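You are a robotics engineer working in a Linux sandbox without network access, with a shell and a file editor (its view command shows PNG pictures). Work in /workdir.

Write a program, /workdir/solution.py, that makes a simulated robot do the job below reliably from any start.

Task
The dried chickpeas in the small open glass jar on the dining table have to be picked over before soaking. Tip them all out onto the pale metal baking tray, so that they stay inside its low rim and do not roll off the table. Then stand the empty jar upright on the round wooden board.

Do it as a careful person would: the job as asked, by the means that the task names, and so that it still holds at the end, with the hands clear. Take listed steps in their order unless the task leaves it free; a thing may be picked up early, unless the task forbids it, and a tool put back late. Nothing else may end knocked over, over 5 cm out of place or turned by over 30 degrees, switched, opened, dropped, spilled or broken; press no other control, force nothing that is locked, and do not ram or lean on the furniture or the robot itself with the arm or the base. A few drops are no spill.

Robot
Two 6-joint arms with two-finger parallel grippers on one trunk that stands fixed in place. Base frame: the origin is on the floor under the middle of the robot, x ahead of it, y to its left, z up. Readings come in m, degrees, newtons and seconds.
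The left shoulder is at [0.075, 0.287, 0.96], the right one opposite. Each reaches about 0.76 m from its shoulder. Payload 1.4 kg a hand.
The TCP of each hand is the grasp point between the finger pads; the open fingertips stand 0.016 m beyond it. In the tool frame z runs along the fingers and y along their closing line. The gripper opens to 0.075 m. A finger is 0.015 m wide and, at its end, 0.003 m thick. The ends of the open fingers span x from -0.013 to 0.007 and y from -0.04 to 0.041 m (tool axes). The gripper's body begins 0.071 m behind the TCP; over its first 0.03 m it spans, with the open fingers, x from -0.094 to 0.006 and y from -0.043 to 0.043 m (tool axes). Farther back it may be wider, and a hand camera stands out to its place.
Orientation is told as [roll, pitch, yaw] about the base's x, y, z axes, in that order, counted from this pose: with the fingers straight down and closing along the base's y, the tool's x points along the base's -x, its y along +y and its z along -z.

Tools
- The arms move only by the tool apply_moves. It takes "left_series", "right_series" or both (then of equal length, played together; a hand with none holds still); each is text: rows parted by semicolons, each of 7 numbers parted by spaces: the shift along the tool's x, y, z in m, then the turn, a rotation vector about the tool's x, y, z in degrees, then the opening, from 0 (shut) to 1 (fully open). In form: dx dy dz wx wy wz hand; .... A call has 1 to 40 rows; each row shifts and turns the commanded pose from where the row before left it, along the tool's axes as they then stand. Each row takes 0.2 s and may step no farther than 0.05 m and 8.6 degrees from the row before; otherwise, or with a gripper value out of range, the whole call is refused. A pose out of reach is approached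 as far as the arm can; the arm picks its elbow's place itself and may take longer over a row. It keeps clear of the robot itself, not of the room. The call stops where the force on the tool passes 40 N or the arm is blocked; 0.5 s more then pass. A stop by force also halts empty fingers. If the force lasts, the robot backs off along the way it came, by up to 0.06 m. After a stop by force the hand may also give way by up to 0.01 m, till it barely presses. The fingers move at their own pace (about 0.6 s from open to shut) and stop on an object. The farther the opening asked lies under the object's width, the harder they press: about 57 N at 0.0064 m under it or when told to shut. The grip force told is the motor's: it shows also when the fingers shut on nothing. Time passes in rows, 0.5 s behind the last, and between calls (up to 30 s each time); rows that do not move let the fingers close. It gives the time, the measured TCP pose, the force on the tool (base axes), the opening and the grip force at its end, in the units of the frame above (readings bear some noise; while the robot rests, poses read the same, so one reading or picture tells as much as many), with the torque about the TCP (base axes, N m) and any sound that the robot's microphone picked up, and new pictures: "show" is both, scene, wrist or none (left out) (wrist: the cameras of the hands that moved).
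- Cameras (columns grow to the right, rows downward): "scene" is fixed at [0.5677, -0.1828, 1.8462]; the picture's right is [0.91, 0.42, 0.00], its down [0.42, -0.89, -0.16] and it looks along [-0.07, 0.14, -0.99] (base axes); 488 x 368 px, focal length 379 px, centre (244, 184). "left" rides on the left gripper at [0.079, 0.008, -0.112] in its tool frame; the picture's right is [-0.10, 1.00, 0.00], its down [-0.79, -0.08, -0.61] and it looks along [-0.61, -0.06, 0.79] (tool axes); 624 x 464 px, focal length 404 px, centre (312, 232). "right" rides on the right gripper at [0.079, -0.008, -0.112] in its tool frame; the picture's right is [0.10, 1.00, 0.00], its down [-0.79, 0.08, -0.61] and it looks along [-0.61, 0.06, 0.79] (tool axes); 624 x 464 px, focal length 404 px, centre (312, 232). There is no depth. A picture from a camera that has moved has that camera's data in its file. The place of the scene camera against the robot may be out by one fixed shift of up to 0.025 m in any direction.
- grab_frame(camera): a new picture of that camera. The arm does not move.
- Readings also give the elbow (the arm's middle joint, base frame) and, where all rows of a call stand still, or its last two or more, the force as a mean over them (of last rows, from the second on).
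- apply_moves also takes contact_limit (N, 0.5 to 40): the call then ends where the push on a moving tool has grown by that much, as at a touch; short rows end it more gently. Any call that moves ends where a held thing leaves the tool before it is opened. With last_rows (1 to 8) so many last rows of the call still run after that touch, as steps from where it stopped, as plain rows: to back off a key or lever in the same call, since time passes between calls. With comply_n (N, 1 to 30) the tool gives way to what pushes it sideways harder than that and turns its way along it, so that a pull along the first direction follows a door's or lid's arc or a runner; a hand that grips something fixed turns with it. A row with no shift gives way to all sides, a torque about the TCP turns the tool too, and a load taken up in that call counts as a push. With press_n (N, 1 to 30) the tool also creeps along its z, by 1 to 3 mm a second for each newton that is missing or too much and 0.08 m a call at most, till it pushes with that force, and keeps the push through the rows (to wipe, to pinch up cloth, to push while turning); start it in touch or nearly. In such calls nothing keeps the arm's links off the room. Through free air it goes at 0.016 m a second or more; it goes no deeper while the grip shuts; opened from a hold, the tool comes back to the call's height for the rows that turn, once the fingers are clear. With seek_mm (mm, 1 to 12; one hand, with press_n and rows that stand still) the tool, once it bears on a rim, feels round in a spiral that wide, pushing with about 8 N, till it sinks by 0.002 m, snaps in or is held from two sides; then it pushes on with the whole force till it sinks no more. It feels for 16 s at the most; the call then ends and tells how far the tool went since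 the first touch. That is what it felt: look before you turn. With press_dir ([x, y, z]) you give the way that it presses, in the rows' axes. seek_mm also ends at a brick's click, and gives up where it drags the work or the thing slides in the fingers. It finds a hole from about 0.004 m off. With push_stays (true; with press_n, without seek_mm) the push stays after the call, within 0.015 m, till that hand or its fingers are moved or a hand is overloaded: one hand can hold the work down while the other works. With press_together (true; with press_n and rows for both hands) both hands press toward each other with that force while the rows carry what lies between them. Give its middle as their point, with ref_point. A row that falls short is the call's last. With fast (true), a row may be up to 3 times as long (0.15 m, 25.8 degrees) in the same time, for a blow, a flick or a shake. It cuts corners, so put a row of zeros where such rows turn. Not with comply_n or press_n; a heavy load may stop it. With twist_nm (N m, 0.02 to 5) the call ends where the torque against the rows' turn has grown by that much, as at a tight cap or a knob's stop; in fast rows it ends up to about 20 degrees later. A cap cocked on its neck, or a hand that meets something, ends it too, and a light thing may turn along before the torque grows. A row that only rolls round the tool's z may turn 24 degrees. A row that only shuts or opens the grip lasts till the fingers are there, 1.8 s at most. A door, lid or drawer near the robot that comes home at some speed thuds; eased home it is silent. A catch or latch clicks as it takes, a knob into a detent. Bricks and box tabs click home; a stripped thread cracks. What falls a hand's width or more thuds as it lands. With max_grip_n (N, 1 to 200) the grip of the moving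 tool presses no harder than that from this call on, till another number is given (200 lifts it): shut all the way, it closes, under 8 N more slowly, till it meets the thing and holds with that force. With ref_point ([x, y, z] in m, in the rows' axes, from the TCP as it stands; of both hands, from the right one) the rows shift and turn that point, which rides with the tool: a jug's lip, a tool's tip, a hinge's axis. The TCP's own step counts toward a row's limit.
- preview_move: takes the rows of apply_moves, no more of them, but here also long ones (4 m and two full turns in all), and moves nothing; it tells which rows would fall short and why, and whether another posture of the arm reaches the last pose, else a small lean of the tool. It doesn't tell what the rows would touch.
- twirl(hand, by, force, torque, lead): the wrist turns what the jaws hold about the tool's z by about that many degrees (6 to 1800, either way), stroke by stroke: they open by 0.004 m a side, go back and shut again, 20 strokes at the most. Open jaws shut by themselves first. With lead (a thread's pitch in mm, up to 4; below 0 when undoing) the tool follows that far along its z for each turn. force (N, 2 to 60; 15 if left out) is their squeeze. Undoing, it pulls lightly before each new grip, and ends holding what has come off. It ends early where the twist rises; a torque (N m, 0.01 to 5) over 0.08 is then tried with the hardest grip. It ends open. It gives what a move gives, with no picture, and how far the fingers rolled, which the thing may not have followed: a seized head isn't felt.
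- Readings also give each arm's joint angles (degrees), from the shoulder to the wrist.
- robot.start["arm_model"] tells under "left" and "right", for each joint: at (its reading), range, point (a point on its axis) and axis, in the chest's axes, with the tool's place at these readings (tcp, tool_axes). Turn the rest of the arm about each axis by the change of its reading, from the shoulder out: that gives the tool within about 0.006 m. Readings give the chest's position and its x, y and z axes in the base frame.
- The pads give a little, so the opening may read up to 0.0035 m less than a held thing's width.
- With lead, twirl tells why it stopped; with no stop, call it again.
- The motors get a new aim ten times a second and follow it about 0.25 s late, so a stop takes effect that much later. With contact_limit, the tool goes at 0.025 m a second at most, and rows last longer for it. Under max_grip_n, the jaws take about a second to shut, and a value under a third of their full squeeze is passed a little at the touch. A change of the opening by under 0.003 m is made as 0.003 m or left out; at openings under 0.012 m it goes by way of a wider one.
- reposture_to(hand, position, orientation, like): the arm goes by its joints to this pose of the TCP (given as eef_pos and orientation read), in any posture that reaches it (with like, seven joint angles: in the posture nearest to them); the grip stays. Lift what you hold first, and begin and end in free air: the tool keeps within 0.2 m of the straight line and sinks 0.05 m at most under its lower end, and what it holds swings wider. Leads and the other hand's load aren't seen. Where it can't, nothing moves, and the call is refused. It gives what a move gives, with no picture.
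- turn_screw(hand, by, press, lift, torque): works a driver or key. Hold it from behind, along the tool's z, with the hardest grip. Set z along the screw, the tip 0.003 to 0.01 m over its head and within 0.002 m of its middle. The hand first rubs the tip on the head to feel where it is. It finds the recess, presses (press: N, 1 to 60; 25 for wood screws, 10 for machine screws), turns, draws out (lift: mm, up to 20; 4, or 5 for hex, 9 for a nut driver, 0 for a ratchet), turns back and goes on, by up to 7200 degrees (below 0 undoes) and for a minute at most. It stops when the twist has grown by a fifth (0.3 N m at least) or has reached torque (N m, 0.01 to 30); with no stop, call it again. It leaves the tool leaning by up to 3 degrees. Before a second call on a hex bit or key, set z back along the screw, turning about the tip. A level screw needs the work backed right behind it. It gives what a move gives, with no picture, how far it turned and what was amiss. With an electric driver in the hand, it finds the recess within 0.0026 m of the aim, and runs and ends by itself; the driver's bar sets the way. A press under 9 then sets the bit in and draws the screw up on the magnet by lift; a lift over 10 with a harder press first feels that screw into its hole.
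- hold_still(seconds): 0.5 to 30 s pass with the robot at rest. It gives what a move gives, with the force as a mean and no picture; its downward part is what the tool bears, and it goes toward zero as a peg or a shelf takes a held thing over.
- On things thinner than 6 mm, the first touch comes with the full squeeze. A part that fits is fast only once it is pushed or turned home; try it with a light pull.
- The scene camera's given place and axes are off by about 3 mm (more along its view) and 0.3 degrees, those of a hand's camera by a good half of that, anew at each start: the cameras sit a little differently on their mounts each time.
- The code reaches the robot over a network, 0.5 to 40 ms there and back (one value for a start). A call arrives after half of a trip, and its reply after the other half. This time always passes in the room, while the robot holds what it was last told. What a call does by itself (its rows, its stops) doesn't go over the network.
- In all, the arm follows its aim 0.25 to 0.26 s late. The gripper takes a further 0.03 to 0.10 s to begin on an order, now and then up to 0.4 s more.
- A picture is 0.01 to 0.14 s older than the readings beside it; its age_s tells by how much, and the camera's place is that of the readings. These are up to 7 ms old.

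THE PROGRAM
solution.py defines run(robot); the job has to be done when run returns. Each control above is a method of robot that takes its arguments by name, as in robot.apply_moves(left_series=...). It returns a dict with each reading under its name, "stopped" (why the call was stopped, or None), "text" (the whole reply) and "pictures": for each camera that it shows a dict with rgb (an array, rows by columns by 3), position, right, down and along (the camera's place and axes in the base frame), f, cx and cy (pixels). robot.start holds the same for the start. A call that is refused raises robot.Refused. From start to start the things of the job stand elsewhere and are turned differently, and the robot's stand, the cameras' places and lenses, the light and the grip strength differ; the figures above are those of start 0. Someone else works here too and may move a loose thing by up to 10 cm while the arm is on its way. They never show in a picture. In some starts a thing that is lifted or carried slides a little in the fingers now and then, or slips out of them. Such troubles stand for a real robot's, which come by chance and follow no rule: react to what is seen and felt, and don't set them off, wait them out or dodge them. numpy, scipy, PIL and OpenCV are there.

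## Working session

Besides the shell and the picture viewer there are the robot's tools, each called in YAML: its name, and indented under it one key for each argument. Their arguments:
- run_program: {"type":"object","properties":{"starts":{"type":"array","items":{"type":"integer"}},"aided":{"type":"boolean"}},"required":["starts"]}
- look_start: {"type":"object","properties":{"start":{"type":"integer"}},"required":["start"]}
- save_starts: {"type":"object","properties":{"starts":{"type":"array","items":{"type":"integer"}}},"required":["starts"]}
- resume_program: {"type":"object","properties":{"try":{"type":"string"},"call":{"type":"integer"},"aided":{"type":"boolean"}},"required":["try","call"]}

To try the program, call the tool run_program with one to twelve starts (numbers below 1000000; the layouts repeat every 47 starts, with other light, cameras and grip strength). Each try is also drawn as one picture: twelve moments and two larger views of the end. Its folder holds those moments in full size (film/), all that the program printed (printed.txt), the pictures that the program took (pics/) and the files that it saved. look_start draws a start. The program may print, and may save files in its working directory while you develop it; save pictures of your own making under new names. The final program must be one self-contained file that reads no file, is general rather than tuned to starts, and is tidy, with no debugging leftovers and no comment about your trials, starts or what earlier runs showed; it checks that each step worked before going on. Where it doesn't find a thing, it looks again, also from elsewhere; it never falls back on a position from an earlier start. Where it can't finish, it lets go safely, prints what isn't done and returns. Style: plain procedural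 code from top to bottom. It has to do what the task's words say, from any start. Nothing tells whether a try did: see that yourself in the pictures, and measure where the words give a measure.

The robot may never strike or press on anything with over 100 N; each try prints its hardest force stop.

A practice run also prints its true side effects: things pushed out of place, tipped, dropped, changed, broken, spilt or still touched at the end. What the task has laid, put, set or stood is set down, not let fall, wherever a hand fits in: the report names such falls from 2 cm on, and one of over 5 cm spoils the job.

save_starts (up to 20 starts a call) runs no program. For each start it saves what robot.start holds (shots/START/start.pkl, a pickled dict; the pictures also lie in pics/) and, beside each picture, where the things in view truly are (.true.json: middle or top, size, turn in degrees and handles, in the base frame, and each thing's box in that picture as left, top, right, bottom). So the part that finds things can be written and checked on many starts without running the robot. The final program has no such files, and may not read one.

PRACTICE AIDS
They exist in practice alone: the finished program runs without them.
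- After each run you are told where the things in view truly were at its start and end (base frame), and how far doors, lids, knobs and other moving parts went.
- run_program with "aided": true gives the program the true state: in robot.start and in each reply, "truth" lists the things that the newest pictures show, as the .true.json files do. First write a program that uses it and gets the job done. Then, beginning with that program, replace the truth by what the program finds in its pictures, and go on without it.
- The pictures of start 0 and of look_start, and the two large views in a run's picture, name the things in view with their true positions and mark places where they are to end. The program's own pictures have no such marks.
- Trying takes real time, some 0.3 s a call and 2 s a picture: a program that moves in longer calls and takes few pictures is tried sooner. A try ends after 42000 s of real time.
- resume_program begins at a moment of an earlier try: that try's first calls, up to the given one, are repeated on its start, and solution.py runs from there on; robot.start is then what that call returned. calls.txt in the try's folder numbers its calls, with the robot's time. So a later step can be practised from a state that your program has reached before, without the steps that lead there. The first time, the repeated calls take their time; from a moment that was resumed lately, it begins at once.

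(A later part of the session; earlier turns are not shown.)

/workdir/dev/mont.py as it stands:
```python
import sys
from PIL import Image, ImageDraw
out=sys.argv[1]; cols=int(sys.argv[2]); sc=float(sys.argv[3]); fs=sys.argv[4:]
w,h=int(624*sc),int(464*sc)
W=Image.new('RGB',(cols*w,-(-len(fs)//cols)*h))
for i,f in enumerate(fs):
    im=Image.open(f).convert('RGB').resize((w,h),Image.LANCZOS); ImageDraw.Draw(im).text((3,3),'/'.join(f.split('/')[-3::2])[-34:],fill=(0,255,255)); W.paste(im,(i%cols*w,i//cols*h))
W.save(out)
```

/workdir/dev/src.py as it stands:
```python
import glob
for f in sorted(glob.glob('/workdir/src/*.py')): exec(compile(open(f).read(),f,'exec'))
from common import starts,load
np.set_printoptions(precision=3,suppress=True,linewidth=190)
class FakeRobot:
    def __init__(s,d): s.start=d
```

```bash
cd /workdir && cat src/f_job.py
```

```text
# ---------------------------------------------------------------- finding the things

def locate(world, kind, pictures):
    """Find the tray or the board anew in the best of these pictures; gives how far it has moved."""
    finds = filter(None, (find_flat_thing(picture, world, kind) for picture in pictures))
    found = max(finds, key=lambda find: find["score"], default=None)
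    if not found:
        return 0
    before, world[kind] = world.get(kind, found), found
    world["table"].append(found["at"] + outline(kind)[0] @ flat_turn(found["yaw"]).T)
    return np.linalg.norm(found["at"] - before["at"]) + abs(np.sin(found["yaw"] - before["yaw"])) * TRAY_HALF[0]


def look_around(arms):
    """Pictures of the table from the hand cameras, held high and turned several ways."""
    pictures = []
    for hand, arm in arms.items():
        for yaw in LOOK_YAWS[hand]:
            for pitch, height in LOOK_PITCHES.items():
                travel(arm, at_height(arm["base"], height) + 0.2 * heading(yaw), aim(yaw, pitch))
                pictures.append(take_picture(arm, hand))
        park(arm)
    return pictures


def guess_jar(picture, world):
    """Take the likeliest place and axis of the jar; a guess counts for less each time it has been tried in vain.

    From above a lying jar looks nearly square, so each new try takes its axis to run across the one before."""
    peas = [] if world["emptied"] else pea_guesses(picture, world)
    last = world["last_seen"]
    if last is None:
        last = peas[0] if peas else (world["tray"]["at"] + world["board"]["at"]) / 2
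    places = [xy for xy in peas if np.linalg.norm(xy - last) < 0.16] + [last] + peas
    places += list(last + 0.1 * heading(np.arange(0, 360, 60))[:, :2])
    guesses = changed_guesses(picture, world["earlier"], last) if world["earlier"] else []
    guesses += [(xy, UP) for xy in places]
    tries = [failures(world, xy, stands(axis)) for xy, axis in guesses]
    best = np.argmin(tries + 0.3 * np.arange(len(guesses)))
    xy, axis = guesses[best]
    world["failed"].append((xy, stands(axis)))
    world.update(jar=xy, axis=turn(UP * np.pi / 2 * tries[best]) @ axis, seen=False)


def survey(arms, world):
    """With the arms out of the way, find the tray, the board and, if its place is in doubt, the jar."""
    for arm in arms.values():
        park(arm)
    world["picture"] = take_picture(arms["right"], "scene")
    for kind in ("board", "tray"):
        locate(world, kind, [world["picture"]])
        if kind not in world:
            locate(world, kind, look_around(arms))
        if kind not in world:
            raise Trouble("the %s is not to be seen" % kind)
    if world["jar"] is None:
        guess_jar(world["picture"], world)


def stands(axis):
    return bool(axis[2] > 0.5)


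def jar_seen(world, xy, axis=UP):
    world.update(jar=xy, last_seen=xy, axis=axis, seen=True)


def jar_lost(world, xy):
    world.update(jar=None, last_seen=xy)


# ---------------------------------------------------------------- taking the jar and setting it down

def lean_of(sight):
    """The hand leans against its readings; the standing jar shows by how much."""
    return turn(np.cross(UP, unit(sight["up"])))


def sight_mouth(arm, sight, reach, lean=14):
    """Look for the standing jar's mouth near where it was sighted; gives its place and its axis, or None."""
    tcp = measured_pose(arm)[0]
    guess = tcp + lean_of(sight) @ (sight["mouth"] - tcp)
    ring = find_ring(take_picture(arm, arm["hand"]), guess, unit(sight["up"]), reach, 0.025, lean)
    return ring and (ring["centre"] - tcp, ring["axis"])


def track_jar(arm, world, sight, reach):
    """Take a new sight of the jar from above it; it has to stand about where the grip was planned for."""
    seen = sight_mouth(arm, sight, reach)
    if not seen:
        world["jar"] = None
        raise Trouble("the jar is not where it was expected")
    sight["up"] = sight["up"] + seen[1]
    sight["mouth"] = measured_pose(arm)[0] + lean_of(sight).T @ seen[0]
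    jar_seen(world, sight["mouth"][:2])
    if np.linalg.norm(world["jar"] - sight["planned"]) > 0.045:
        raise Trouble("the jar stands elsewhere")


def hover_over(arm, world, pitch):
    """Look at the standing jar from above it; gives the tool axes for the grip, and the sight."""
    foot = foot_at(world, world["jar"])
    level = aim(best_grip(arm, foot, pitch)[0], pitch)
    sight = {"mouth": foot + JAR_HEIGHT * UP, "up": 0.3 * UP, "planned": foot[:2]}
    travel(arm, sight["mouth"] - level @ seat(pitch) + HOVER * way_back(level, pitch), level)
    track_jar(arm, world, sight, 0.12)
    return level, sight


def close_in(arm, world, pitch):
    """Bring the open fingers around the jar's neck, guided by the hand camera."""
    level, sight = hover_over(arm, world, pitch)
    back, grasp = way_back(level, pitch), -level @ seat(pitch)
    for _ in range(4):
        slide(arm, sight["mouth"] + grasp + NEAR * back, lean_of(sight) @ level, 0.01, mended_lead(arm))
        track_jar(arm, world, sight, 0.06)
        aside = np.linalg.norm(np.cross(sight["mouth"] + grasp - measured_pose(arm)[0], back))
        if aside < 0.003:
            break
    if aside > 0.007:
        raise Trouble("the hand does not come to rest over the jar")

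    for _ in range(4):
        slide(arm, sight["mouth"] + grasp, lean_of(sight) @ level, 0.008, mended_lead(arm))
        tcp, seen = measured_pose(arm)[0], sight_mouth(arm, sight, 0.025, 30)
        if seen:
            mouth = tcp + lean_of(sight).T @ seen[0]
            if np.linalg.norm(mouth[:2] - world["jar"]) > 0.011 or seen[1] @ unit(sight["up"]) < np.cos(0.2):
                raise Trouble("the jar gives way to the fingers")
            sight["mouth"] = mouth
        miss = np.linalg.norm((sight["mouth"] + grasp - tcp) * [1, 1, 1.5])
        if miss < 0.004:
            break
    if miss > 0.014:
        raise Trouble("the fingers do not get down around the jar's neck")
    arm.update(pitch=pitch, mouth=seat(pitch), jar_axis=level.T @ UP, skew=level.T @ lean_of(sight) @ level)


def close_in_lying(arm, world, pitch):
    """Bring the open fingers down around the neck of the lying jar, guided by the hand camera."""
    centre, axis = foot_at(world, world["jar"]) + JAR_RADIUS * UP, world["axis"]
    axes = lying_grip(centre, axis, pitch)[1]
    travel(arm, centre - axes @ FIRST_LOOK, axes)
    picture = take_picture(arm, arm["hand"])
    fit, centre, axis = max((find_lying(picture, centre, way, 0.02) for way in (axis, -axis)), key=lambda f: f[0])
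    if fit < 0.47:
        world["jar"] = None
        raise Trouble("no jar lies where it was expected")
    as_planned = axis @ world["axis"] > 0
    jar_seen(world, centre[:2], unit(axis * [1, 1, 0]))
    if not as_planned:
        raise Trouble("the jar lies the other way round")

    for height in (0.07, 0.04, 0.035):
        tcp, axes = lying_grip(centre, axis, pitch)
        slide(arm, within_reach(arm, tcp + height * UP, axes), axes, 0.01, mended_lead(arm))
        _, centre, axis = find_lying(take_picture(arm, arm["hand"]), centre, axis, 0.005)
    tcp, axes = lying_grip(centre, axis, pitch)
    for height in (0.005, 0):
        slide(arm, tcp + height * UP, axes, 0.01, mended_lead(arm))
    if np.linalg.norm(measured_pose(arm)[0] - tcp) > 0.012:
        jar_lost(world, centre[:2])
        raise Trouble("the fingers do not get down around the jar's neck")
    arm.update(pitch=pitch, mouth=seat(pitch), jar_axis=axes.T @ axis, skew=np.eye(3))


def check_hold(arm):
    """Make sure that the jar is still in the fingers, and measure how it sits in them."""
    if not holds_jar(arm):
        raise Trouble("the jar is not in the fingers")
    picture = take_picture(arm, arm["hand"])
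    tcp, axes = measured_pose(arm)
    mouth, axis = tcp + axes @ arm["mouth"], axes @ arm["jar_axis"]
    ring = find_ring(picture, mouth, axis, 0.012, 0.015, 40) if (picture["position"] - mouth) @ axis > 0 else None
    if ring:
        arm["mouth"] = axes.T @ (ring["centre"] - tcp)
        arm["jar_axis"] = unit(axes.T @ ring["axis"] * [1, 0, 1])
    return picture, ring


def grip_neck(arm, world):
    """Seat the nearly shut fingers on the jar's shoulder, or they would ride up off the short neck; then shut them.

    The robot takes a brush on both sides for a hold and stops where that ends, which does no harm here."""
    with suppress(Trouble):
        work_fingers(arm, [0.94, 0.88, 0.83, 0.78])
    with suppress(Trouble):
        withdraw(arm, -world["axis"], 0.007)
    with suppress(Trouble):
        work_fingers(arm, [0.73, 0])
    work_fingers(arm, [0])


def pick_up(arm, world, pitch):
    """Grip the jar's neck and lift the jar a little."""
    world["failed"].append((world["jar"], (arm["hand"], pitch)))
    if stands(world["axis"]):
        close_in(arm, world, pitch)
    else:
        close_in_lying(arm, world, pitch)
    world["placed"] = False
    grip_neck(arm, world)
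    if not 0.05 < grip_width(arm) < (0.074 if pitch < 0 else 0.06):
        let_go(arm)
        jar_lost(world, world["jar"])
        raise Trouble("the fingers missed the jar's neck")
    if stands(world["axis"]):
        world["earlier"].append(world["picture"])
        world["stood"].append(world["jar"])
        world["table"].append(world["jar"] + JAR_RADIUS * heading(np.arange(0, 360, 30))[:, :2])
    world["failed"] = []
    axes = tool_pose(arm, intended_joints(arm))[1]
    lifted = within_reach(arm, measured_pose(arm)[0] + CARRY_HEIGHT * UP, axes)
    slide(arm, lifted, axes)
    slide(arm, lifted, axes, lead=lag(arm))
    check_hold(arm)


def let_go(arm):
    work_fingers(arm, [0.74, 0.8, 0.9, 1, 1])
    withdraw(arm, way_back(arm["command"][1], arm["pitch"]), HOVER)


def wrist_side(arm):
    return -np.sign(intended_joints(arm)[5] * arm["sign"][2])


def carry_over(arm, foot):
    """Bring the jar, upright and low, over this place; gives the pose in which it would stand there."""
    slid = 90 + np.degrees(np.arctan2(arm["jar_axis"][0], -arm["jar_axis"][2])) - arm["pitch"]
    pitch = np.clip(arm["pitch"] + np.sign(slid) * np.clip(abs(slid) - 3, 0, 25), *STANDING_PITCHES)
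    axes = aim(best_grip(arm, foot, pitch, wrist_side(arm))[0], pitch) @ arm["skew"]
    tcp = foot + JAR_HEIGHT * UP - axes @ arm["mouth"]
    travel(arm, tcp + CARRY_HEIGHT * UP, axes, step=4)
    return tcp, axes


def touch_down(arm, tcp, axes):
    """Lower the jar toward this pose, or beyond it, till the arm stops following."""
    slide(arm, tcp + 0.018 * UP, axes, step=0.008, lead=lag(arm))
    reached = [measured_pose(arm)[0][2]]
    for height in np.arange(0.012, -0.05, -0.006):
        slide(arm, tcp + height * UP, axes, step=0.004)
        reached.append(measured_pose(arm)[0][2])
        if len(reached) > 2 and reached[-3] - reached[-1] < 0.0025:
            break
    slide(arm, tcp + (height + 0.006) * UP, axes)
    if not holds_jar(arm):
        raise Trouble("the jar is not in the fingers")


def set_down(arm, world, foot):
    """Stand the jar on this place, let go, and see that it stands."""
    check_hold(arm)
    touch_down(arm, *carry_over(arm, foot))
    tcp, axes = measured_pose(arm)
    sight = {"mouth": tcp + axes @ arm["mouth"], "up": axes @ arm["jar_axis"] + UP}
    jar_lost(world, sight["mouth"][:2])
    let_go(arm)
    seen = sight_mouth(arm, sight, 0.05)
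    if seen:
        sight["up"] = seen[1]
        jar_seen(world, (measured_pose(arm)[0] + lean_of(sight).T @ seen[0])[:2])


def lay_down(arms, arm, world):
    """Lay the jar that is held by its body on a bare place, so that a hand can get at its neck."""
    places, liking = stations(arms, world)
    centres, ways = np.broadcast_arrays(places[:, None] + JAR_RADIUS * UP, heading(np.arange(0, 360, 15)))
    onward = best_lying_grip(arms, world, centres, ways, RIGHTING_PITCHES)[0]
    merit = np.min([lying_merit(arm, centres, ways, arm["pitch"]), np.roll(onward, 1, 1), np.roll(onward, -1, 1)], 0)
    best = np.unravel_index(np.argmax(np.where(merit > 0, merit * liking[:, None], merit)), merit.shape)
    tcp, axes = lying_grip(centres[best], ways[best], arm["pitch"])
    travel(arm, tcp + CARRY_HEIGHT * UP, axes, step=4)
    touch_down(arm, tcp, axes)
    jar_seen(world, centres[best][:2], ways[best])
    let_go(arm)


def put_aside(arms, arm, world):
    """Put the held jar on a bare place from which the job can go on."""
    if arm["pitch"] < 0:
        lay_down(arms, arm, world)
        return
    places, liking = stations(arms, world)
    merit = best_grip(arm, places, arm["pitch"], wrist_side(arm))[1]
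    foot = places[np.argmax(np.where(merit > 0, np.minimum(merit, 8) * liking, merit))]
    carry_over(arm, foot)
    set_down(arm, world, foot)


def move_jar(arms, world):
    """Carry the jar to a bare place from which the job can go on."""
    merit, (hand, pitch, foot) = best_carry(arms, world, foot_at(world, world["jar"]), *stations(arms, world))
    if merit < -3:
        world["jar"] = None
        raise Trouble("the jar is out of reach")
    pick_up(arms[hand], world, pitch)
    carry_over(arms[hand], foot)
    set_down(arms[hand], world, foot)


def stand_up(arms, world):
    """Take up a jar that has fallen over and put it on a bare place, upright if the grip allows."""
    centre = foot_at(world, world["jar"]) + JAR_RADIUS * UP
    merit, (hand, pitch) = best_lying_grip(arms, world, centre, world["axis"], RIGHTING_PITCHES | TURNING_PITCHES)
    if merit < -5:
        world["jar"] = None
        raise Trouble("the fallen jar is out of reach")
    pick_up(arms[hand], world, pitch)
    put_aside(arms, arms[hand], world)


# ---------------------------------------------------------------- the steps of the job

def follow_tilts(arm, path, rows, swings=(0,)):
    for i, joints in enumerate(path):
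        goal = joints + [swings[i % len(swings)], 0, 0, 0, 0, 0]
        drive(arm, np.linspace(intended_joints(arm), goal, rows + 1)[1:], mended_lead(arm))
        if not holds_jar(arm):
            raise Trouble("the jar is not in the fingers")
        arm["way_up"].insert(0, joints)


def turn_upright(arm):
    """Take the tilted jar back the way it came, a little higher."""
    poses = [tool_pose(arm, joints) for joints in arm["way_up"]]
    arm["way_up"] = []
    if poses:
        drive(arm, [solve_joints(arm, tcp + 0.01 * UP, axes)[0] for tcp, axes in poses])


def check_seat(arm, world):
    """A jar that has slid to the fingertips is better gripped anew before it is tipped."""
    if (seat(POUR_PITCH) - arm["mouth"]) @ arm["jar_axis"] > 0.009 and world["regrips"] < 2:
        world["regrips"] += 1
        raise Trouble("the jar has slid to the fingertips")


def pour(arm, world):
    """Tip the held jar slowly over the tray till its mouth shows no more peas; tells whether it did.

    The jar swings from side to side meanwhile, so that the peas do not heap up higher than the rim.
    If peas stay behind, the last tilts are planned anew for the way the jar now sits in the fingers."""
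    for _ in range(3):
        check_seat(arm, world)
        spot, tilts, path = plan_pour(arm, world)
        travel(arm, *tool_pose(arm, path[0]), step=4)
        if locate(world, "tray", [take_picture(arm, "scene")]) < 0.015:
            break
    check_hold(arm)
    check_seat(arm, world)
    arm["way_up"] = [path[0]]
    follow_tilts(arm, path[tilts < 90][1::2], 4)
    follow_tilts(arm, path[tilts > 90], 7, spreading_swings(arm, world, spot))
    for _ in range(3):
        work_fingers(arm, [0] * 4)
        picture, ring = check_hold(arm)
        if ring and not shows_peas(picture, ring):
            return True
        steeper = chain_poses(arm, spot, tilts[-3:])
        follow_tilts(arm, path[-3:] if steeper is None else steeper, 4)
    return False


def empty_jar(arms, world):
    arm, start = arms["right"], foot_at(world, world["jar"])
    if best_grip(arm, start, POUR_PITCH)[1] * trust(world, start, ("right", POUR_PITCH)) < POUR_MERIT:
        move_jar(arms, world)
        return
    pick_up(arm, world, POUR_PITCH)
    world["seen_empty"] = pour(arm, world)
    world["pours"] += 1
    world["emptied"] = world["seen_empty"] or world["pours"] == 3
    turn_upright(arm)
    check_hold(arm)
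    put_aside(arms, arm, world)


def is_placed(world):
    return world["placed"] and stands(world["axis"]) and board_gap(world, world["jar"]) < -2 * JAR_RADIUS


def stand_on_board(arms, world):
    """Carry the jar to the board, or a step toward it; if it is there but was not seen standing, look at it."""
    start = foot_at(world, world["jar"])
    merit, (hand, pitch, foot) = best_carry(arms, world, start, *board_places(world))
    if is_placed(world):
        hover_over(arms[hand], world, pitch)
        return
    detour, (_, _, station) = best_carry(arms, world, start, *stations(arms, world))
    if merit <= 0 or (merit < min(CARRY_MERIT, detour / 1.5) and np.linalg.norm(station - start) > 0.04):
        move_jar(arms, world)
        return
    arm = arms[hand]
    pick_up(arm, world, pitch)
    carry_over(arm, foot)
    if locate(world, "board", [take_picture(arm, "scene")]) > 0.02:
        places, liking = board_places(world)
        merit = best_grip(arm, places, pitch)[1] * liking
        if merit.max() <= 0:
            raise Trouble("the board has been moved out of this grip's reach")
        foot = places[merit.argmax()]
    set_down(arm, world, foot)
    world["placed"] = True


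def free_hands(arms, world):
    """Set down a jar that is still held, and open a hand that has lost it."""
    for arm in arms.values():
        if holds_jar(arm):
            turn_upright(arm)
            rise_to(arm, TABLE + CARRY_HEIGHT)
            put_aside(arms, arm, world)
        elif arm["opening"] == 0:
            jar_lost(world, measured_pose(arm)[0][:2])
            arm["way_up"] = []
            rise_to(arm, TABLE + JAR_HEIGHT + 0.03)
            work_fingers(arm, [1])


def run(robot):
    arms = make_arms(robot)
    world = {"jar": None, "axis": UP, "seen": False, "last_seen": None, "earlier": [], "stood": [], "table": [],
             "failed": [], "regrips": 0, "pours": 0, "seen_empty": False, "emptied": False, "placed": False}
    for _ in range(40):
        try:
            free_hands(arms, world)
            survey(arms, world)
            if is_placed(world) and world["seen"]:
                print("Done: the chickpeas lie on the tray and the empty jar stands on the board."
                      if world["seen_empty"] and peas_on_tray(world["picture"], world)
                      else "Not done: the jar stands on the board, but not all chickpeas are known to be on the tray.")
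                return
            if not stands(world["axis"]):
                stand_up(arms, world)
            elif world["emptied"]:
                stand_on_board(arms, world)
            else:
                empty_jar(arms, world)
        except (Trouble, robot.Refused) as trouble:
            print("Taking the job up again:", trouble)
    try:
        free_hands(arms, world)
        for arm in arms.values():
            park(arm)
    except (Trouble, robot.Refused) as trouble:
        print("The hands could not be cleared:", trouble)
    print("Not done:", "the jar is not known to stand on the board." if world["emptied"]
          else "the jar has not been emptied onto the tray, nor stood on the board.")
```

```bash
cd /workdir && ls runs/043_start598 && head -c 6000 runs/043_start598/printed.txt && sed -n 1,80p runs/043_start598/calls.txt | cut -c1-150 && cat dev/showcalls.py dev/picsof.py dev/log.py
```

```text
calls.txt
film
film.png
log.pkl
pics
printed.txt
solution.py
trace.txt
Taking the job up again: the right arm was stopped: stopped in row 5 (right hand): the held thing left the too
Taking the job up again: the right arm was stopped: stopped in row 10 (right hand): the held thing left the to
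Taking the job up again: the jar is not where it was expected
Taking the job up again: no jar lies where it was expected
Taking the job up again: the jar is not where it was expected
Taking the job up again: no jar lies where it was expected
Taking the job up again: the jar is not where it was expected
Taking the job up again: the jar is not where it was expected
Taking the job up again: the jar is not where it was expected
Taking the job up again: the jar is not where it was expected
Taking the job up again: the jar is not where it was expected
Taking the job up again: no jar lies where it was expected
Taking the job up again: the jar is not where it was expected
Taking the job up again: the jar is not where it was expected
Taking the job up again: the jar is not where it was expected
Taking the job up again: the jar is not where it was expected
Taking the job up again: the jar is not where it was expected
Taking the job up again: the jar is not where it was expected
Taking the job up again: no jar lies where it was expected
Taking the job up again: the jar is not where it was expected
Taking the job up again: the jar is not where it was expected
Taking the job up again: the jar is not where it was expected
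Taking the job up again: the jar is not where it was expected
Taking the job up again: the jar is not where it was expected
Taking the job up again: the jar is not where it was expected
Taking the job up again: the jar is not where it was expected
Taking the job up again: the jar is not where it was expected
Taking the job up again: the jar is not where it was expected
Taking the job up again: no jar lies where it was expected
Taking the job up again: the jar is not where it was expected
Taking the job up again: the jar is not where it was expected
Taking the job up again: the jar is not where it was expected
Taking the job up again: the jar is not where it was expected
Taking the job up again: the jar is not where it was expected
Taking the job up again: the jar is not where it was expected
Taking the job up again: the jar is not where it was expected
Taking the job up again: the jar is not where it was expected
Taking the job up again: the jar is not where it was expected
Taking the job up again: no jar lies where it was expected
Taking the job up again: the jar is not where it was expected
Not done: the jar has not been emptied onto the tray, nor stood on the board.
1 4.8 s apply_moves
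2 7.3 s apply_moves
3 7.3 s grab_frame
4 12.9 s apply_moves
5 12.9 s grab_frame
6 15.2 s apply_moves
7 15.2 s grab_frame
8 16.8 s apply_moves
9 16.9 s grab_frame
10 18.7 s apply_moves
11 19.5 s apply_moves
12 20.5 s apply_moves
13 21.2 s apply_moves
14 22.7 s apply_moves
15 23.4 s apply_moves
16 23.4 s grab_frame
17 26.5 s apply_moves
18 27.7 s apply_moves
19 28.8 s apply_moves
20 29.7 s apply_moves
21 33.7 s apply_moves
22 33.7 s grab_frame
23 43.1 s apply_moves
24 43.2 s grab_frame
25 45.5 s apply_moves
26 45.5 s grab_frame
27 47.2 s apply_moves
28 47.2 s grab_frame
29 49.1 s apply_moves
30 49.9 s apply_moves
31 51.3 s apply_moves
32 52.1 s apply_moves
33 53.4 s apply_moves
34 54.1 s apply_moves
35 54.1 s grab_frame
36 58.1 s apply_moves
37 59.1 s apply_moves
38 60.3 s apply_moves
39 61.2 s apply_moves
40 69.3 s apply_moves
41 69.4 s grab_frame
42 78.0 s apply_moves
43 78.0 s grab_frame
44 79.2 s apply_moves
45 87.8 s apply_moves
46 87.8 s grab_frame
47 94.8 s apply_moves
48 94.8 s grab_frame
49 98.5 s apply_moves
50 101.8 s apply_moves
51 101.9 s grab_frame
52 110.1 s apply_moves
53 110.1 s grab_frame
54 111.5 s apply_moves
55 120.0 s apply_moves
56 120.0 s grab_frame
57 127.3 s apply_moves
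58 127.3 s grab_frame
59 130.2 s apply_moves
60 135.0 s apply_moves
61 135.0 s grab_frame
62 140.9 s apply_moves
63 140.9 s grab_frame
64 143.9 s apply_moves
65 143.9 s grab_frame
66 152.3 s apply_moves
67 152.3 s grab_frame
68 159.1 s apply_moves
69 159.2 s grab_frame
70 166.4 s apply_moves
71 166.5 s grab_frame
72 170.8 s apply_moves
73 170.8 s grab_frame
74 178.4 s apply_moves
75 178.5 s grab_frame
76 184.4 s apply_moves
77 184.4 s grab_frame
78 193.6 s apply_moves
79 193.6 s grab_frame
80 200.5 s apply_moves
# showcalls.py out run scale cols call...
import sys,subprocess
from picsof import files
F,L=files(sys.argv[2])
subprocess.run(['python3','/workdir/dev/mont.py',sys.argv[1],sys.argv[4],sys.argv[3]]+[F[int(c)] for c in sys.argv[5:]])
# map call number -> picture file of a run
import glob,pickle,json,re
import numpy as np
from PIL import Image
def load(f):
    p=json.load(open(f[:-4]+'.json')); p={k:np.array(v) if isinstance(v,list) else v for k,v in p.items()}; p['rgb']=np.array(Image.open(f).convert('RGB')); return p
def files(run):
    L=pickle.load(open(run+'/log.pkl','rb'))
    fs=[f for f in sorted(glob.glob(run+'/pics/*.png'),key=lambda f:int(f.split('/')[-1].split('_')[0])) if not f.split('/')[-1].startswith('000')]
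    calls=[i+1 for i,x in enumerate(L) if x[0]=='grab_frame']
    assert len(fs)==len(calls),(len(fs),len(calls))
    return dict(zip(calls,fs)),L
# ---- development only
import pickle, time, traceback
np.set_printoptions(precision=4, suppress=True, linewidth=200)
_run = run
LOG = []
TRACE = []
_print = print


def print(*a):
    TRACE.append(" ".join(str(x) for x in a))
    if not TRACE[-1].startswith(("[", " ")):
        _print(TRACE[-1][:110])


class Proxy:
    def __init__(self, robot):
        self.r, self.start, self.Refused, self.n = robot, robot.start, robot.Refused, 0

    def __getattr__(self, name):
        def call(**kw):
            r = getattr(self.r, name)(**kw)
            self.n += 1
            small = {k: v for k, v in r.items() if k != "pictures"}
            small["pictures"] = {c: {k: v for k, v in p.items() if k != "rgb"} for c, p in (r.get("pictures") or {}).items()}
            LOG.append((name, kw, small))
            msg = "[%d] %s" % (self.n, name if name != "apply_moves" else "")
            for h in HANDS:
                if h + "_series" in kw:
                    rows = kw[h + "_series"].count(";") + 1
                    msg += " t %.1f %s x%d at %s w %.4f gf %.0f F %s" % (r["clock"], h, rows, np.array(r[h + "_eef_pos"]), r[h + "_gripper_width"], r[h + "_gripper_force"], r[h + "_ft_force"])
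            if name == "grab_frame":
                msg += " " + kw["camera"]
                t = r.get("truth")
                if isinstance(t, dict):
                    t = t.get("things", t)
                for x in t or []:
                    if "jar" in x["name"]:
                        msg += " TRUE jar %s tilt %s" % (x["centre"], x.get("tilt"))
            if r.get("stopped"):
                msg += " STOPPED " + str(r["stopped"])
            for k in r:
                if "sound" in k and r[k]:
                    msg += " SOUND " + str(r[k])
            print(msg)
            return r
        return call


def _wrap(name, after=None, before=None):
    inner = globals()[name]

    def outer(*a, **k):
        if before:
            before(*a, **k)
        r = inner(*a, **k)
        if after:
            after(r, *a, **k)
        return r
    globals()[name] = outer


def _true_jar():
    t = LOG[-1][2].get("truth")
    t = t.get("things", t) if isinstance(t, dict) else t
    return next((np.array(x["centre"]) for x in t or [] if "jar" in x["name"]), None)


def _held(r, arm):
    tcp, axes = measured_pose(arm)
    c, t = tcp + axes @ (arm["mouth"] - 0.045 * arm["jar_axis"]), _true_jar()
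    print("   HELD mouth %s depth %.1f pitch %.0f tilt %.0f true-read %s" % (np.round(1000 * arm["mouth"], 1), 1000 * arm["mouth"] @ arm["jar_axis"], 90 + np.degrees(np.arctan2(arm["jar_axis"][0], -arm["jar_axis"][2])),
          np.degrees(np.arccos((axes @ arm["jar_axis"])[2])), None if t is None else np.round(1000 * (t - c))))


_wrap("find_ring", lambda r, *a, **k: print("   ring", r and "%s axis %s sup %.2f" % (r["centre"], np.round(r["axis"], 2), r["support"])))
_wrap("check_hold", _held)
_wrap("chain_poses", lambda r, arm, spot, tilts: print("   spot", spot, tilts[0], tilts[-1], r is not None))
_wrap("spreading_swings", lambda r, arm, world, spot: print("   swings", r, "margin %.3f" % -tray_gap(world, spot)))
_wrap("find_flat_thing", lambda r, p, world, kind: print("   ", kind, r and "%s yaw %.0f score %.2f" % (r["at"], np.degrees(r["yaw"]), r["score"])))
_wrap("pea_guesses", lambda r, *a: print("    pea guesses", r))
_wrap("changed_guesses", lambda r, *a: print("    changed guesses", r))
_wrap("find_lying", lambda r, *a: print("    lying %.2f %s heading %.0f rise %.0f" % (r[0], r[1], np.degrees(np.arctan2(r[2][1], r[2][0])), np.degrees(np.arcsin(r[2][2])))))
_wrap("best_lying_grip", lambda r, *a: print("    lying grip", "%.1f" % np.max(r[0]), r[1]))
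_wrap("guess_jar", lambda r, p, world: print("    guess", world["jar"], world["axis"]))
_wrap("shows_peas", lambda r, *a: print("    PEAS", r))
_wrap("best_carry", lambda r, *a: print("    carry", "%.1f" % np.max(r[0]), r[1]))
_wrap("track_jar", lambda r, arm, world, sight, reach: print("    sight", sight["mouth"], "off", np.round(1000 * (sight["mouth"] - measured_pose(arm)[0]), 1)))
_wrap("pick_up", before=lambda arm, world, pitch: print(" == PICK", arm["hand"], pitch, world["jar"]))
_wrap("set_down", before=lambda arm, world, foot: print(" == SET", foot))


def run(robot):
    t = time.process_time()
    try:
        _run(Proxy(robot))
    except Exception:
        print("CRASH", traceback.format_exc()[-100:])
        print(" " + traceback.format_exc())
    print(" cpu %.1f" % (time.process_time() - t))
    open("trace.txt", "w").write("\n".join(TRACE) + "\n")
    pickle.dump(LOG, open("log.pkl", "wb"))
```

```bash
cd /workdir && head -120 runs/043_start598/trace.txt | cut -c1-220; cat dev/verify.py
```

```text
[1]  t 4.8 right x21 at [ 0.1596 -0.472   1.11  ] w 0.0750 gf 0 F [1.1, 0.4, 0.4]
[2]  t 7.3 left x10 at [0.2568 0.3336 1.1097] w 0.0750 gf 0 F [1.2, -2.1, 0.6]
[3] grab_frame scene
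    board [0.4876 0.2298] yaw 0 score 1.00
    tray [ 0.7189 -0.1124] yaw 45 score 0.87
    pea guesses [array([ 0.392, -0.026])]
    guess [ 0.392 -0.026] [0. 0. 1.]
 == PICK right 152.0 [ 0.392 -0.026]
[4]  t 12.9 right x20 at [ 0.3891 -0.0237  0.9321] w 0.0750 gf 0 F [0.4, 0.0, 0.1]
[5] grab_frame right
   ring [ 0.3849 -0.0265  0.8529] axis [0.09 0.02 1.  ] sup 0.96
    sight [ 0.3906 -0.0255  0.8528] off [  1.5  -1.8 -79.3]
[6]  t 15.2 right x6 at [ 0.3889 -0.0215  0.881 ] w 0.0750 gf 0 F [-7.6, -0.4, 1.6]
[7] grab_frame right
   ring [ 0.388  -0.0266  0.8534] axis [ 0.09 -0.01  1.  ] sup 1.00
    sight [ 0.3902 -0.0265  0.8534] off [  1.3  -5.  -27.6]
[8]  t 16.8 right x4 at [ 0.3904 -0.0224  0.8507] w 0.0750 gf 0 F [0.1, 0.6, 1.6]
[9] grab_frame right
   ring [ 0.3913 -0.0275  0.8532] axis [0.07 0.   1.  ] sup 0.96
[10]  t 18.7 right x4 at [ 0.3888 -0.0226  0.8492] w 0.0580 gf 0 F [-2.3, 0.3, 1.7]
[11]  t 19.5 right x1 at [ 0.3882 -0.0224  0.8463] w 0.0582 gf 0 F [-5.5, -0.3, 3.0]
[12]  t 20.5 right x2 at [ 0.3887 -0.0221  0.848 ] w 0.0545 gf 58 F [2.0, -1.8, 1.2]
[13]  t 21.2 right x1 at [ 0.3887 -0.0222  0.8478] w 0.0545 gf 58 F [0.3, 0.3, 3.5]
[14]  t 22.7 right x4 at [ 0.3853 -0.0233  0.8721] w 0.0545 gf 58 F [-5.2, -1.4, -1.7]
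[15]  t 23.4 right x1 at [ 0.3894 -0.0236  0.883 ] w 0.0545 gf 58 F [2.6, 0.2, -5.2]
[16] grab_frame right
   ring [ 0.3922 -0.0279  0.8889] axis [0.04 0.02 1.  ] sup 0.89
   HELD mouth [ 3.1  0.3 -7.2] depth 6.0 pitch 154 tilt 4 true-read None
   spot [ 0.656 -0.15 ] 2.5 152.5 True
[17]  t 26.5 right x9 at [ 0.5055 -0.0631  0.8968] w 0.0000 gf 44 F [-0.4, -0.4, -0.4] STOPPED stopped in row 5 (right hand): the held thing left the tool; the commanded pose is now the measured one
Taking the job up again: the right arm was stopped: stopped in row 5 (right hand): the held thing left the tool; the commanded pose is now the measured one
[18]  t 27.7 right x3 at [ 0.5037 -0.0627  0.9223] w 0.0000 gf 44 F [-0.3, -0.2, -1.3]
[19]  t 28.8 right x1 at [ 0.5039 -0.0631  0.9235] w 0.0750 gf 0 F [5.0, -0.1, -1.6]
[20]  t 29.7 right x2 at [ 0.5045 -0.0632  0.9492] w 0.0750 gf 0 F [-5.3, 0.2, -2.0]
[21]  t 33.7 right x17 at [ 0.1653 -0.4764  1.1113] w 0.0750 gf 0 F [2.3, 0.5, -0.2]
[22] grab_frame scene
    board [0.4874 0.2298] yaw 0 score 1.00
    tray [ 0.7189 -0.1124] yaw 45 score 0.87
    pea guesses [array([ 0.436, -0.034])]
    changed guesses [(array([ 0.4385, -0.0341]), array([0., 0., 1.])), (array([ 0.4445, -0.0251]), array([-0.6088, -0.7934,  0.    ]))]
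    guess [ 0.4385 -0.0341] [0. 0. 1.]
 == PICK right 152.0 [ 0.4385 -0.0341]
[23]  t 43.1 right x29 at [ 0.4432 -0.0387  0.9328] w 0.0750 gf 0 F [-1.2, -1.2, -0.2]
[24] grab_frame right
   ring [ 0.4297 -0.044   0.8515] axis [0.06 0.05 1.  ] sup 1.00
    sight [ 0.4336 -0.0411  0.8508] off [ -9.6  -2.4 -82. ]
[25]  t 45.5 right x6 at [ 0.4371 -0.0419  0.882 ] w 0.0750 gf 0 F [0.5, -1.0, 2.1]
[26] grab_frame right
   ring [ 0.4313 -0.0399  0.8508] axis [0.04 0.06 1.  ] sup 1.00
    sight [ 0.4328 -0.0385  0.8507] off [ -4.3   3.4 -31.3]
[27]  t 47.2 right x5 at [ 0.4354 -0.0414  0.847 ] w 0.0750 gf 0 F [1.0, -2.3, 2.2]
[28] grab_frame right
   ring [ 0.4329 -0.0375  0.8506] axis [0.05 0.06 1.  ] sup 0.97
[29]  t 49.1 right x4 at [ 0.4351 -0.0418  0.8451] w 0.0580 gf 0 F [-0.1, -1.2, 0.9]
[30]  t 49.9 right x1 at [ 0.4352 -0.0407  0.8421] w 0.0580 gf 0 F [0.0, -1.6, 2.0]
[31]  t 51.3 right x2 at [ 0.436  -0.0404  0.8459] w 0.0534 gf 58 F [-1.2, -4.6, 3.7]
[32]  t 52.1 right x1 at [ 0.436  -0.0404  0.8459] w 0.0534 gf 58 F [-2.3, -4.4, 3.6]
[33]  t 53.4 right x4 at [ 0.4326 -0.0439  0.8647] w 0.0534 gf 58 F [0.6, 2.3, -4.9]
[34]  t 54.1 right x1 at [ 0.4353 -0.0407  0.8825] w 0.0534 gf 58 F [0.8, 1.7, -4.5]
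[35] grab_frame right
   ring [ 0.4325 -0.0384  0.8882] axis [ 0.06 -0.01  1.  ] sup 0.83
   HELD mouth [ 3.2  0.3 -5.9] depth 5.5 pitch 154 tilt 4 true-read None
   spot [ 0.656 -0.15 ] 2.5 152.5 True
[36]  t 58.1 right x10 at [ 0.6089 -0.1443  0.9017] w 0.0000 gf 42 F [-0.4, -1.4, 0.3] STOPPED stopped in row 10 (right hand): the held thing left the tool; the commanded pose is now the measured one
Taking the job up again: the right arm was stopped: stopped in row 10 (right hand): the held thing left the tool; the commanded pose is now the measured one
[37]  t 59.1 right x2 at [ 0.6075 -0.1446  0.9161] w 0.0000 gf 41 F [0.5, -1.4, -2.0]
[38]  t 60.3 right x1 at [ 0.608  -0.1443  0.9181] w 0.0750 gf 0 F [0.9, 0.8, -2.4]
[39]  t 61.2 right x2 at [ 0.6089 -0.1445  0.9499] w 0.0750 gf 0 F [-4.7, -4.8, -1.5]
[40]  t 69.3 right x38 at [ 0.1606 -0.4748  1.1104] w 0.0750 gf 0 F [0.5, 0.0, -0.5]
[41] grab_frame scene
    board [0.4876 0.2299] yaw 0 score 1.00
    tray [ 0.7188 -0.1123] yaw 45 score 0.82
    pea guesses [array([ 0.584, -0.11 ]), array([ 0.204, -0.454]), array([ 0.464, -0.71 ])]
    changed guesses [(array([ 0.5899, -0.1213]), array([0., 0., 1.])), (array([ 0.5839, -0.1123]), array([ 0.3827, -0.9239,  0.    ]))]
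    guess [ 0.5899 -0.1213] [0. 0. 1.]
 == PICK right 152.0 [ 0.5899 -0.1213]
[42]  t 78.0 right x25 at [ 0.5922 -0.1205  0.9366] w 0.0750 gf 0 F [-10.0, -10.7, 1.3]
[43] grab_frame right
   ring None
Taking the job up again: the jar is not where it was expected
[44]  t 79.2 right x1 at [ 0.5926 -0.1216  0.9426] w 0.0750 gf 0 F [-1.8, -1.1, -0.7]
[45]  t 87.8 right x40 at [ 0.162  -0.4762  1.1122] w 0.0750 gf 0 F [1.9, 0.0, 1.3]
[46] grab_frame scene
    board [0.4875 0.2299] yaw 0 score 1.00
    tray [ 0.7187 -0.1125] yaw 45 score 0.82
    pea guesses [array([ 0.584, -0.11 ]), array([ 0.204, -0.454]), array([ 0.464, -0.714])]
    changed guesses [(array([ 0.5899, -0.1213]), array([0., 0., 1.])), (array([ 0.5839, -0.1123]), array([ 0.5  , -0.866,  0.   ]))]
    guess [ 0.5839 -0.1123] [ 0.5   -0.866  0.   ]
    lying grip 1.1 ('left', -48.0)
 == PICK left -48.0 [ 0.5839 -0.1123]
[47]  t 94.8 left x18 at [ 0.5167 -0.0041  0.85  ] w 0.0750 gf 0 F [-3.6, 1.8, 1.6]
[48] grab_frame left
    lying 0.27 [ 0.5958 -0.1522  0.8044] heading -54 rise 3
    lying 0.34 [ 0.5649 -0.1165  0.8139] heading 112 rise 7
Taking the job up again: no jar lies where it was expected
[49]  t 98.5 left x4 at [ 0.5165 -0.0035  0.8971] w 0.0750 gf 0 F [-1.0, 0.0, -2.8]
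[50]  t 101.8 left x14 at [0.2578 0.3326 1.1079] w 0.0750 gf 0 F [1.4, -1.0, 0.1]
[51] grab_frame scene
    board [0.4876 0.2298] yaw 0 score 1.00
    tray [ 0.7188 -0.1125] yaw 45 score 0.82
    pea guesses [array([ 0.584, -0.11 ]), array([ 0.212, -0.466]), array([ 0.464, -0.714])]
    changed guesses [(array([ 0.5869, -0.1213]), array([0., 0., 1.])), (array([ 0.5839, -0.1123]), array([ 0.3827, -0.9239,  0.    ]))]
    guess [ 0.5869 -0.1213] [0. 0. 1.]
 == PICK right 152.0 [ 0.5869 -0.1213]
[52]  t 110.1 right x25 at [ 0.5876 -0.1236  0.932 ] w 0.0750 gf 0 F [2.7, 3.4, -0.3]
[53] grab_frame right
   ring None
Taking the job up again: the jar is not where it was expected
[54]  t 111.5 right x2 at [ 0.5869 -0.1234  0.9422] w 0.0750 gf 0 F [-4.4, -3.4, -1.6]
[55]  t 120.0 right x40 at [ 0.1616 -0.4751  1.11  ] w 0.0750 gf 0 F [2.3, -0.1, -0.1]
[56] grab_frame scene
    board [0.4877 0.2298] yaw 0 score 1.00
    tray [ 0.7187 -0.1125] yaw 45 score 0.82
    pea guesses [array([ 0.584, -0.11 ])]
    changed guesses [(array([ 0.5899, -0.1213]), array([0., 0., 1.])), (array([ 0.5839, -0.1123]), array([ 0.3827, -0.9239,  0.    ]))]
    guess [ 0.5839 -0.1123] [0.9239 0.3827 0.    ]
    lying grip 1.6 ('right', -20.0)
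 == PICK right -20.0 [ 0.5839 -0.1123]
[57]  t 127.3 right x20 at [ 0.4974 -0.1444  0.9015] w 0.0750 gf 0 F [-9.9, -4.2, -1.8]
[58] grab_frame right
# per run: tray plan view, whole last scene picture, and the last hand picture of the jar (cropped)
from src import *
from ends import pic
import sys,glob,re,os
from PIL import Image,ImageDraw
runs=sys.argv[2:]; cols=3; cw,ch=620,250
W=Image.new('RGB',(cols*cw,-(-len(runs)//cols)*ch))
for i,r in enumerate(runs):
    X,Y=i%cols*cw,i//cols*ch
    p=pic(sorted(glob.glob(r+'/pics/*_scene.png'))[-1]); t=find_flat_thing(p,{},'tray')
    g=np.stack(np.meshgrid(np.arange(-175,175),np.arange(-125,125)),-1)*.0015*[1,-1]
    im=Image.fromarray(cv2.remap(p['rgb'],*np.moveaxis(project(p,at_height(g@flat_turn(t['yaw']).T+t['at'],TABLE+.006)).astype(np.float32),-1,0),cv2.INTER_CUBIC)); d=ImageDraw.Draw(im)
    d.text((3,3),r.split('/')[-1],fill=(0,0,255)); W.paste(im,(X,Y))
    h=sorted(glob.glob(r+'/pics/*_left.png')+glob.glob(r+'/pics/*_right.png'))[-1]
    W.paste(Image.open(h).convert('RGB').crop((200,0,425,210)).resize((268,250)),(X+350,Y))
W.save(sys.argv[1])
```

```bash
cd /workdir/dev && python3 showcalls.py ../pics/l598.png ../runs/043_start598 0.8 3 43 48 53 58 61 63; python3 verify.py ../pics/v043.png ../runs/043_*
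```

```text
(no output)
```

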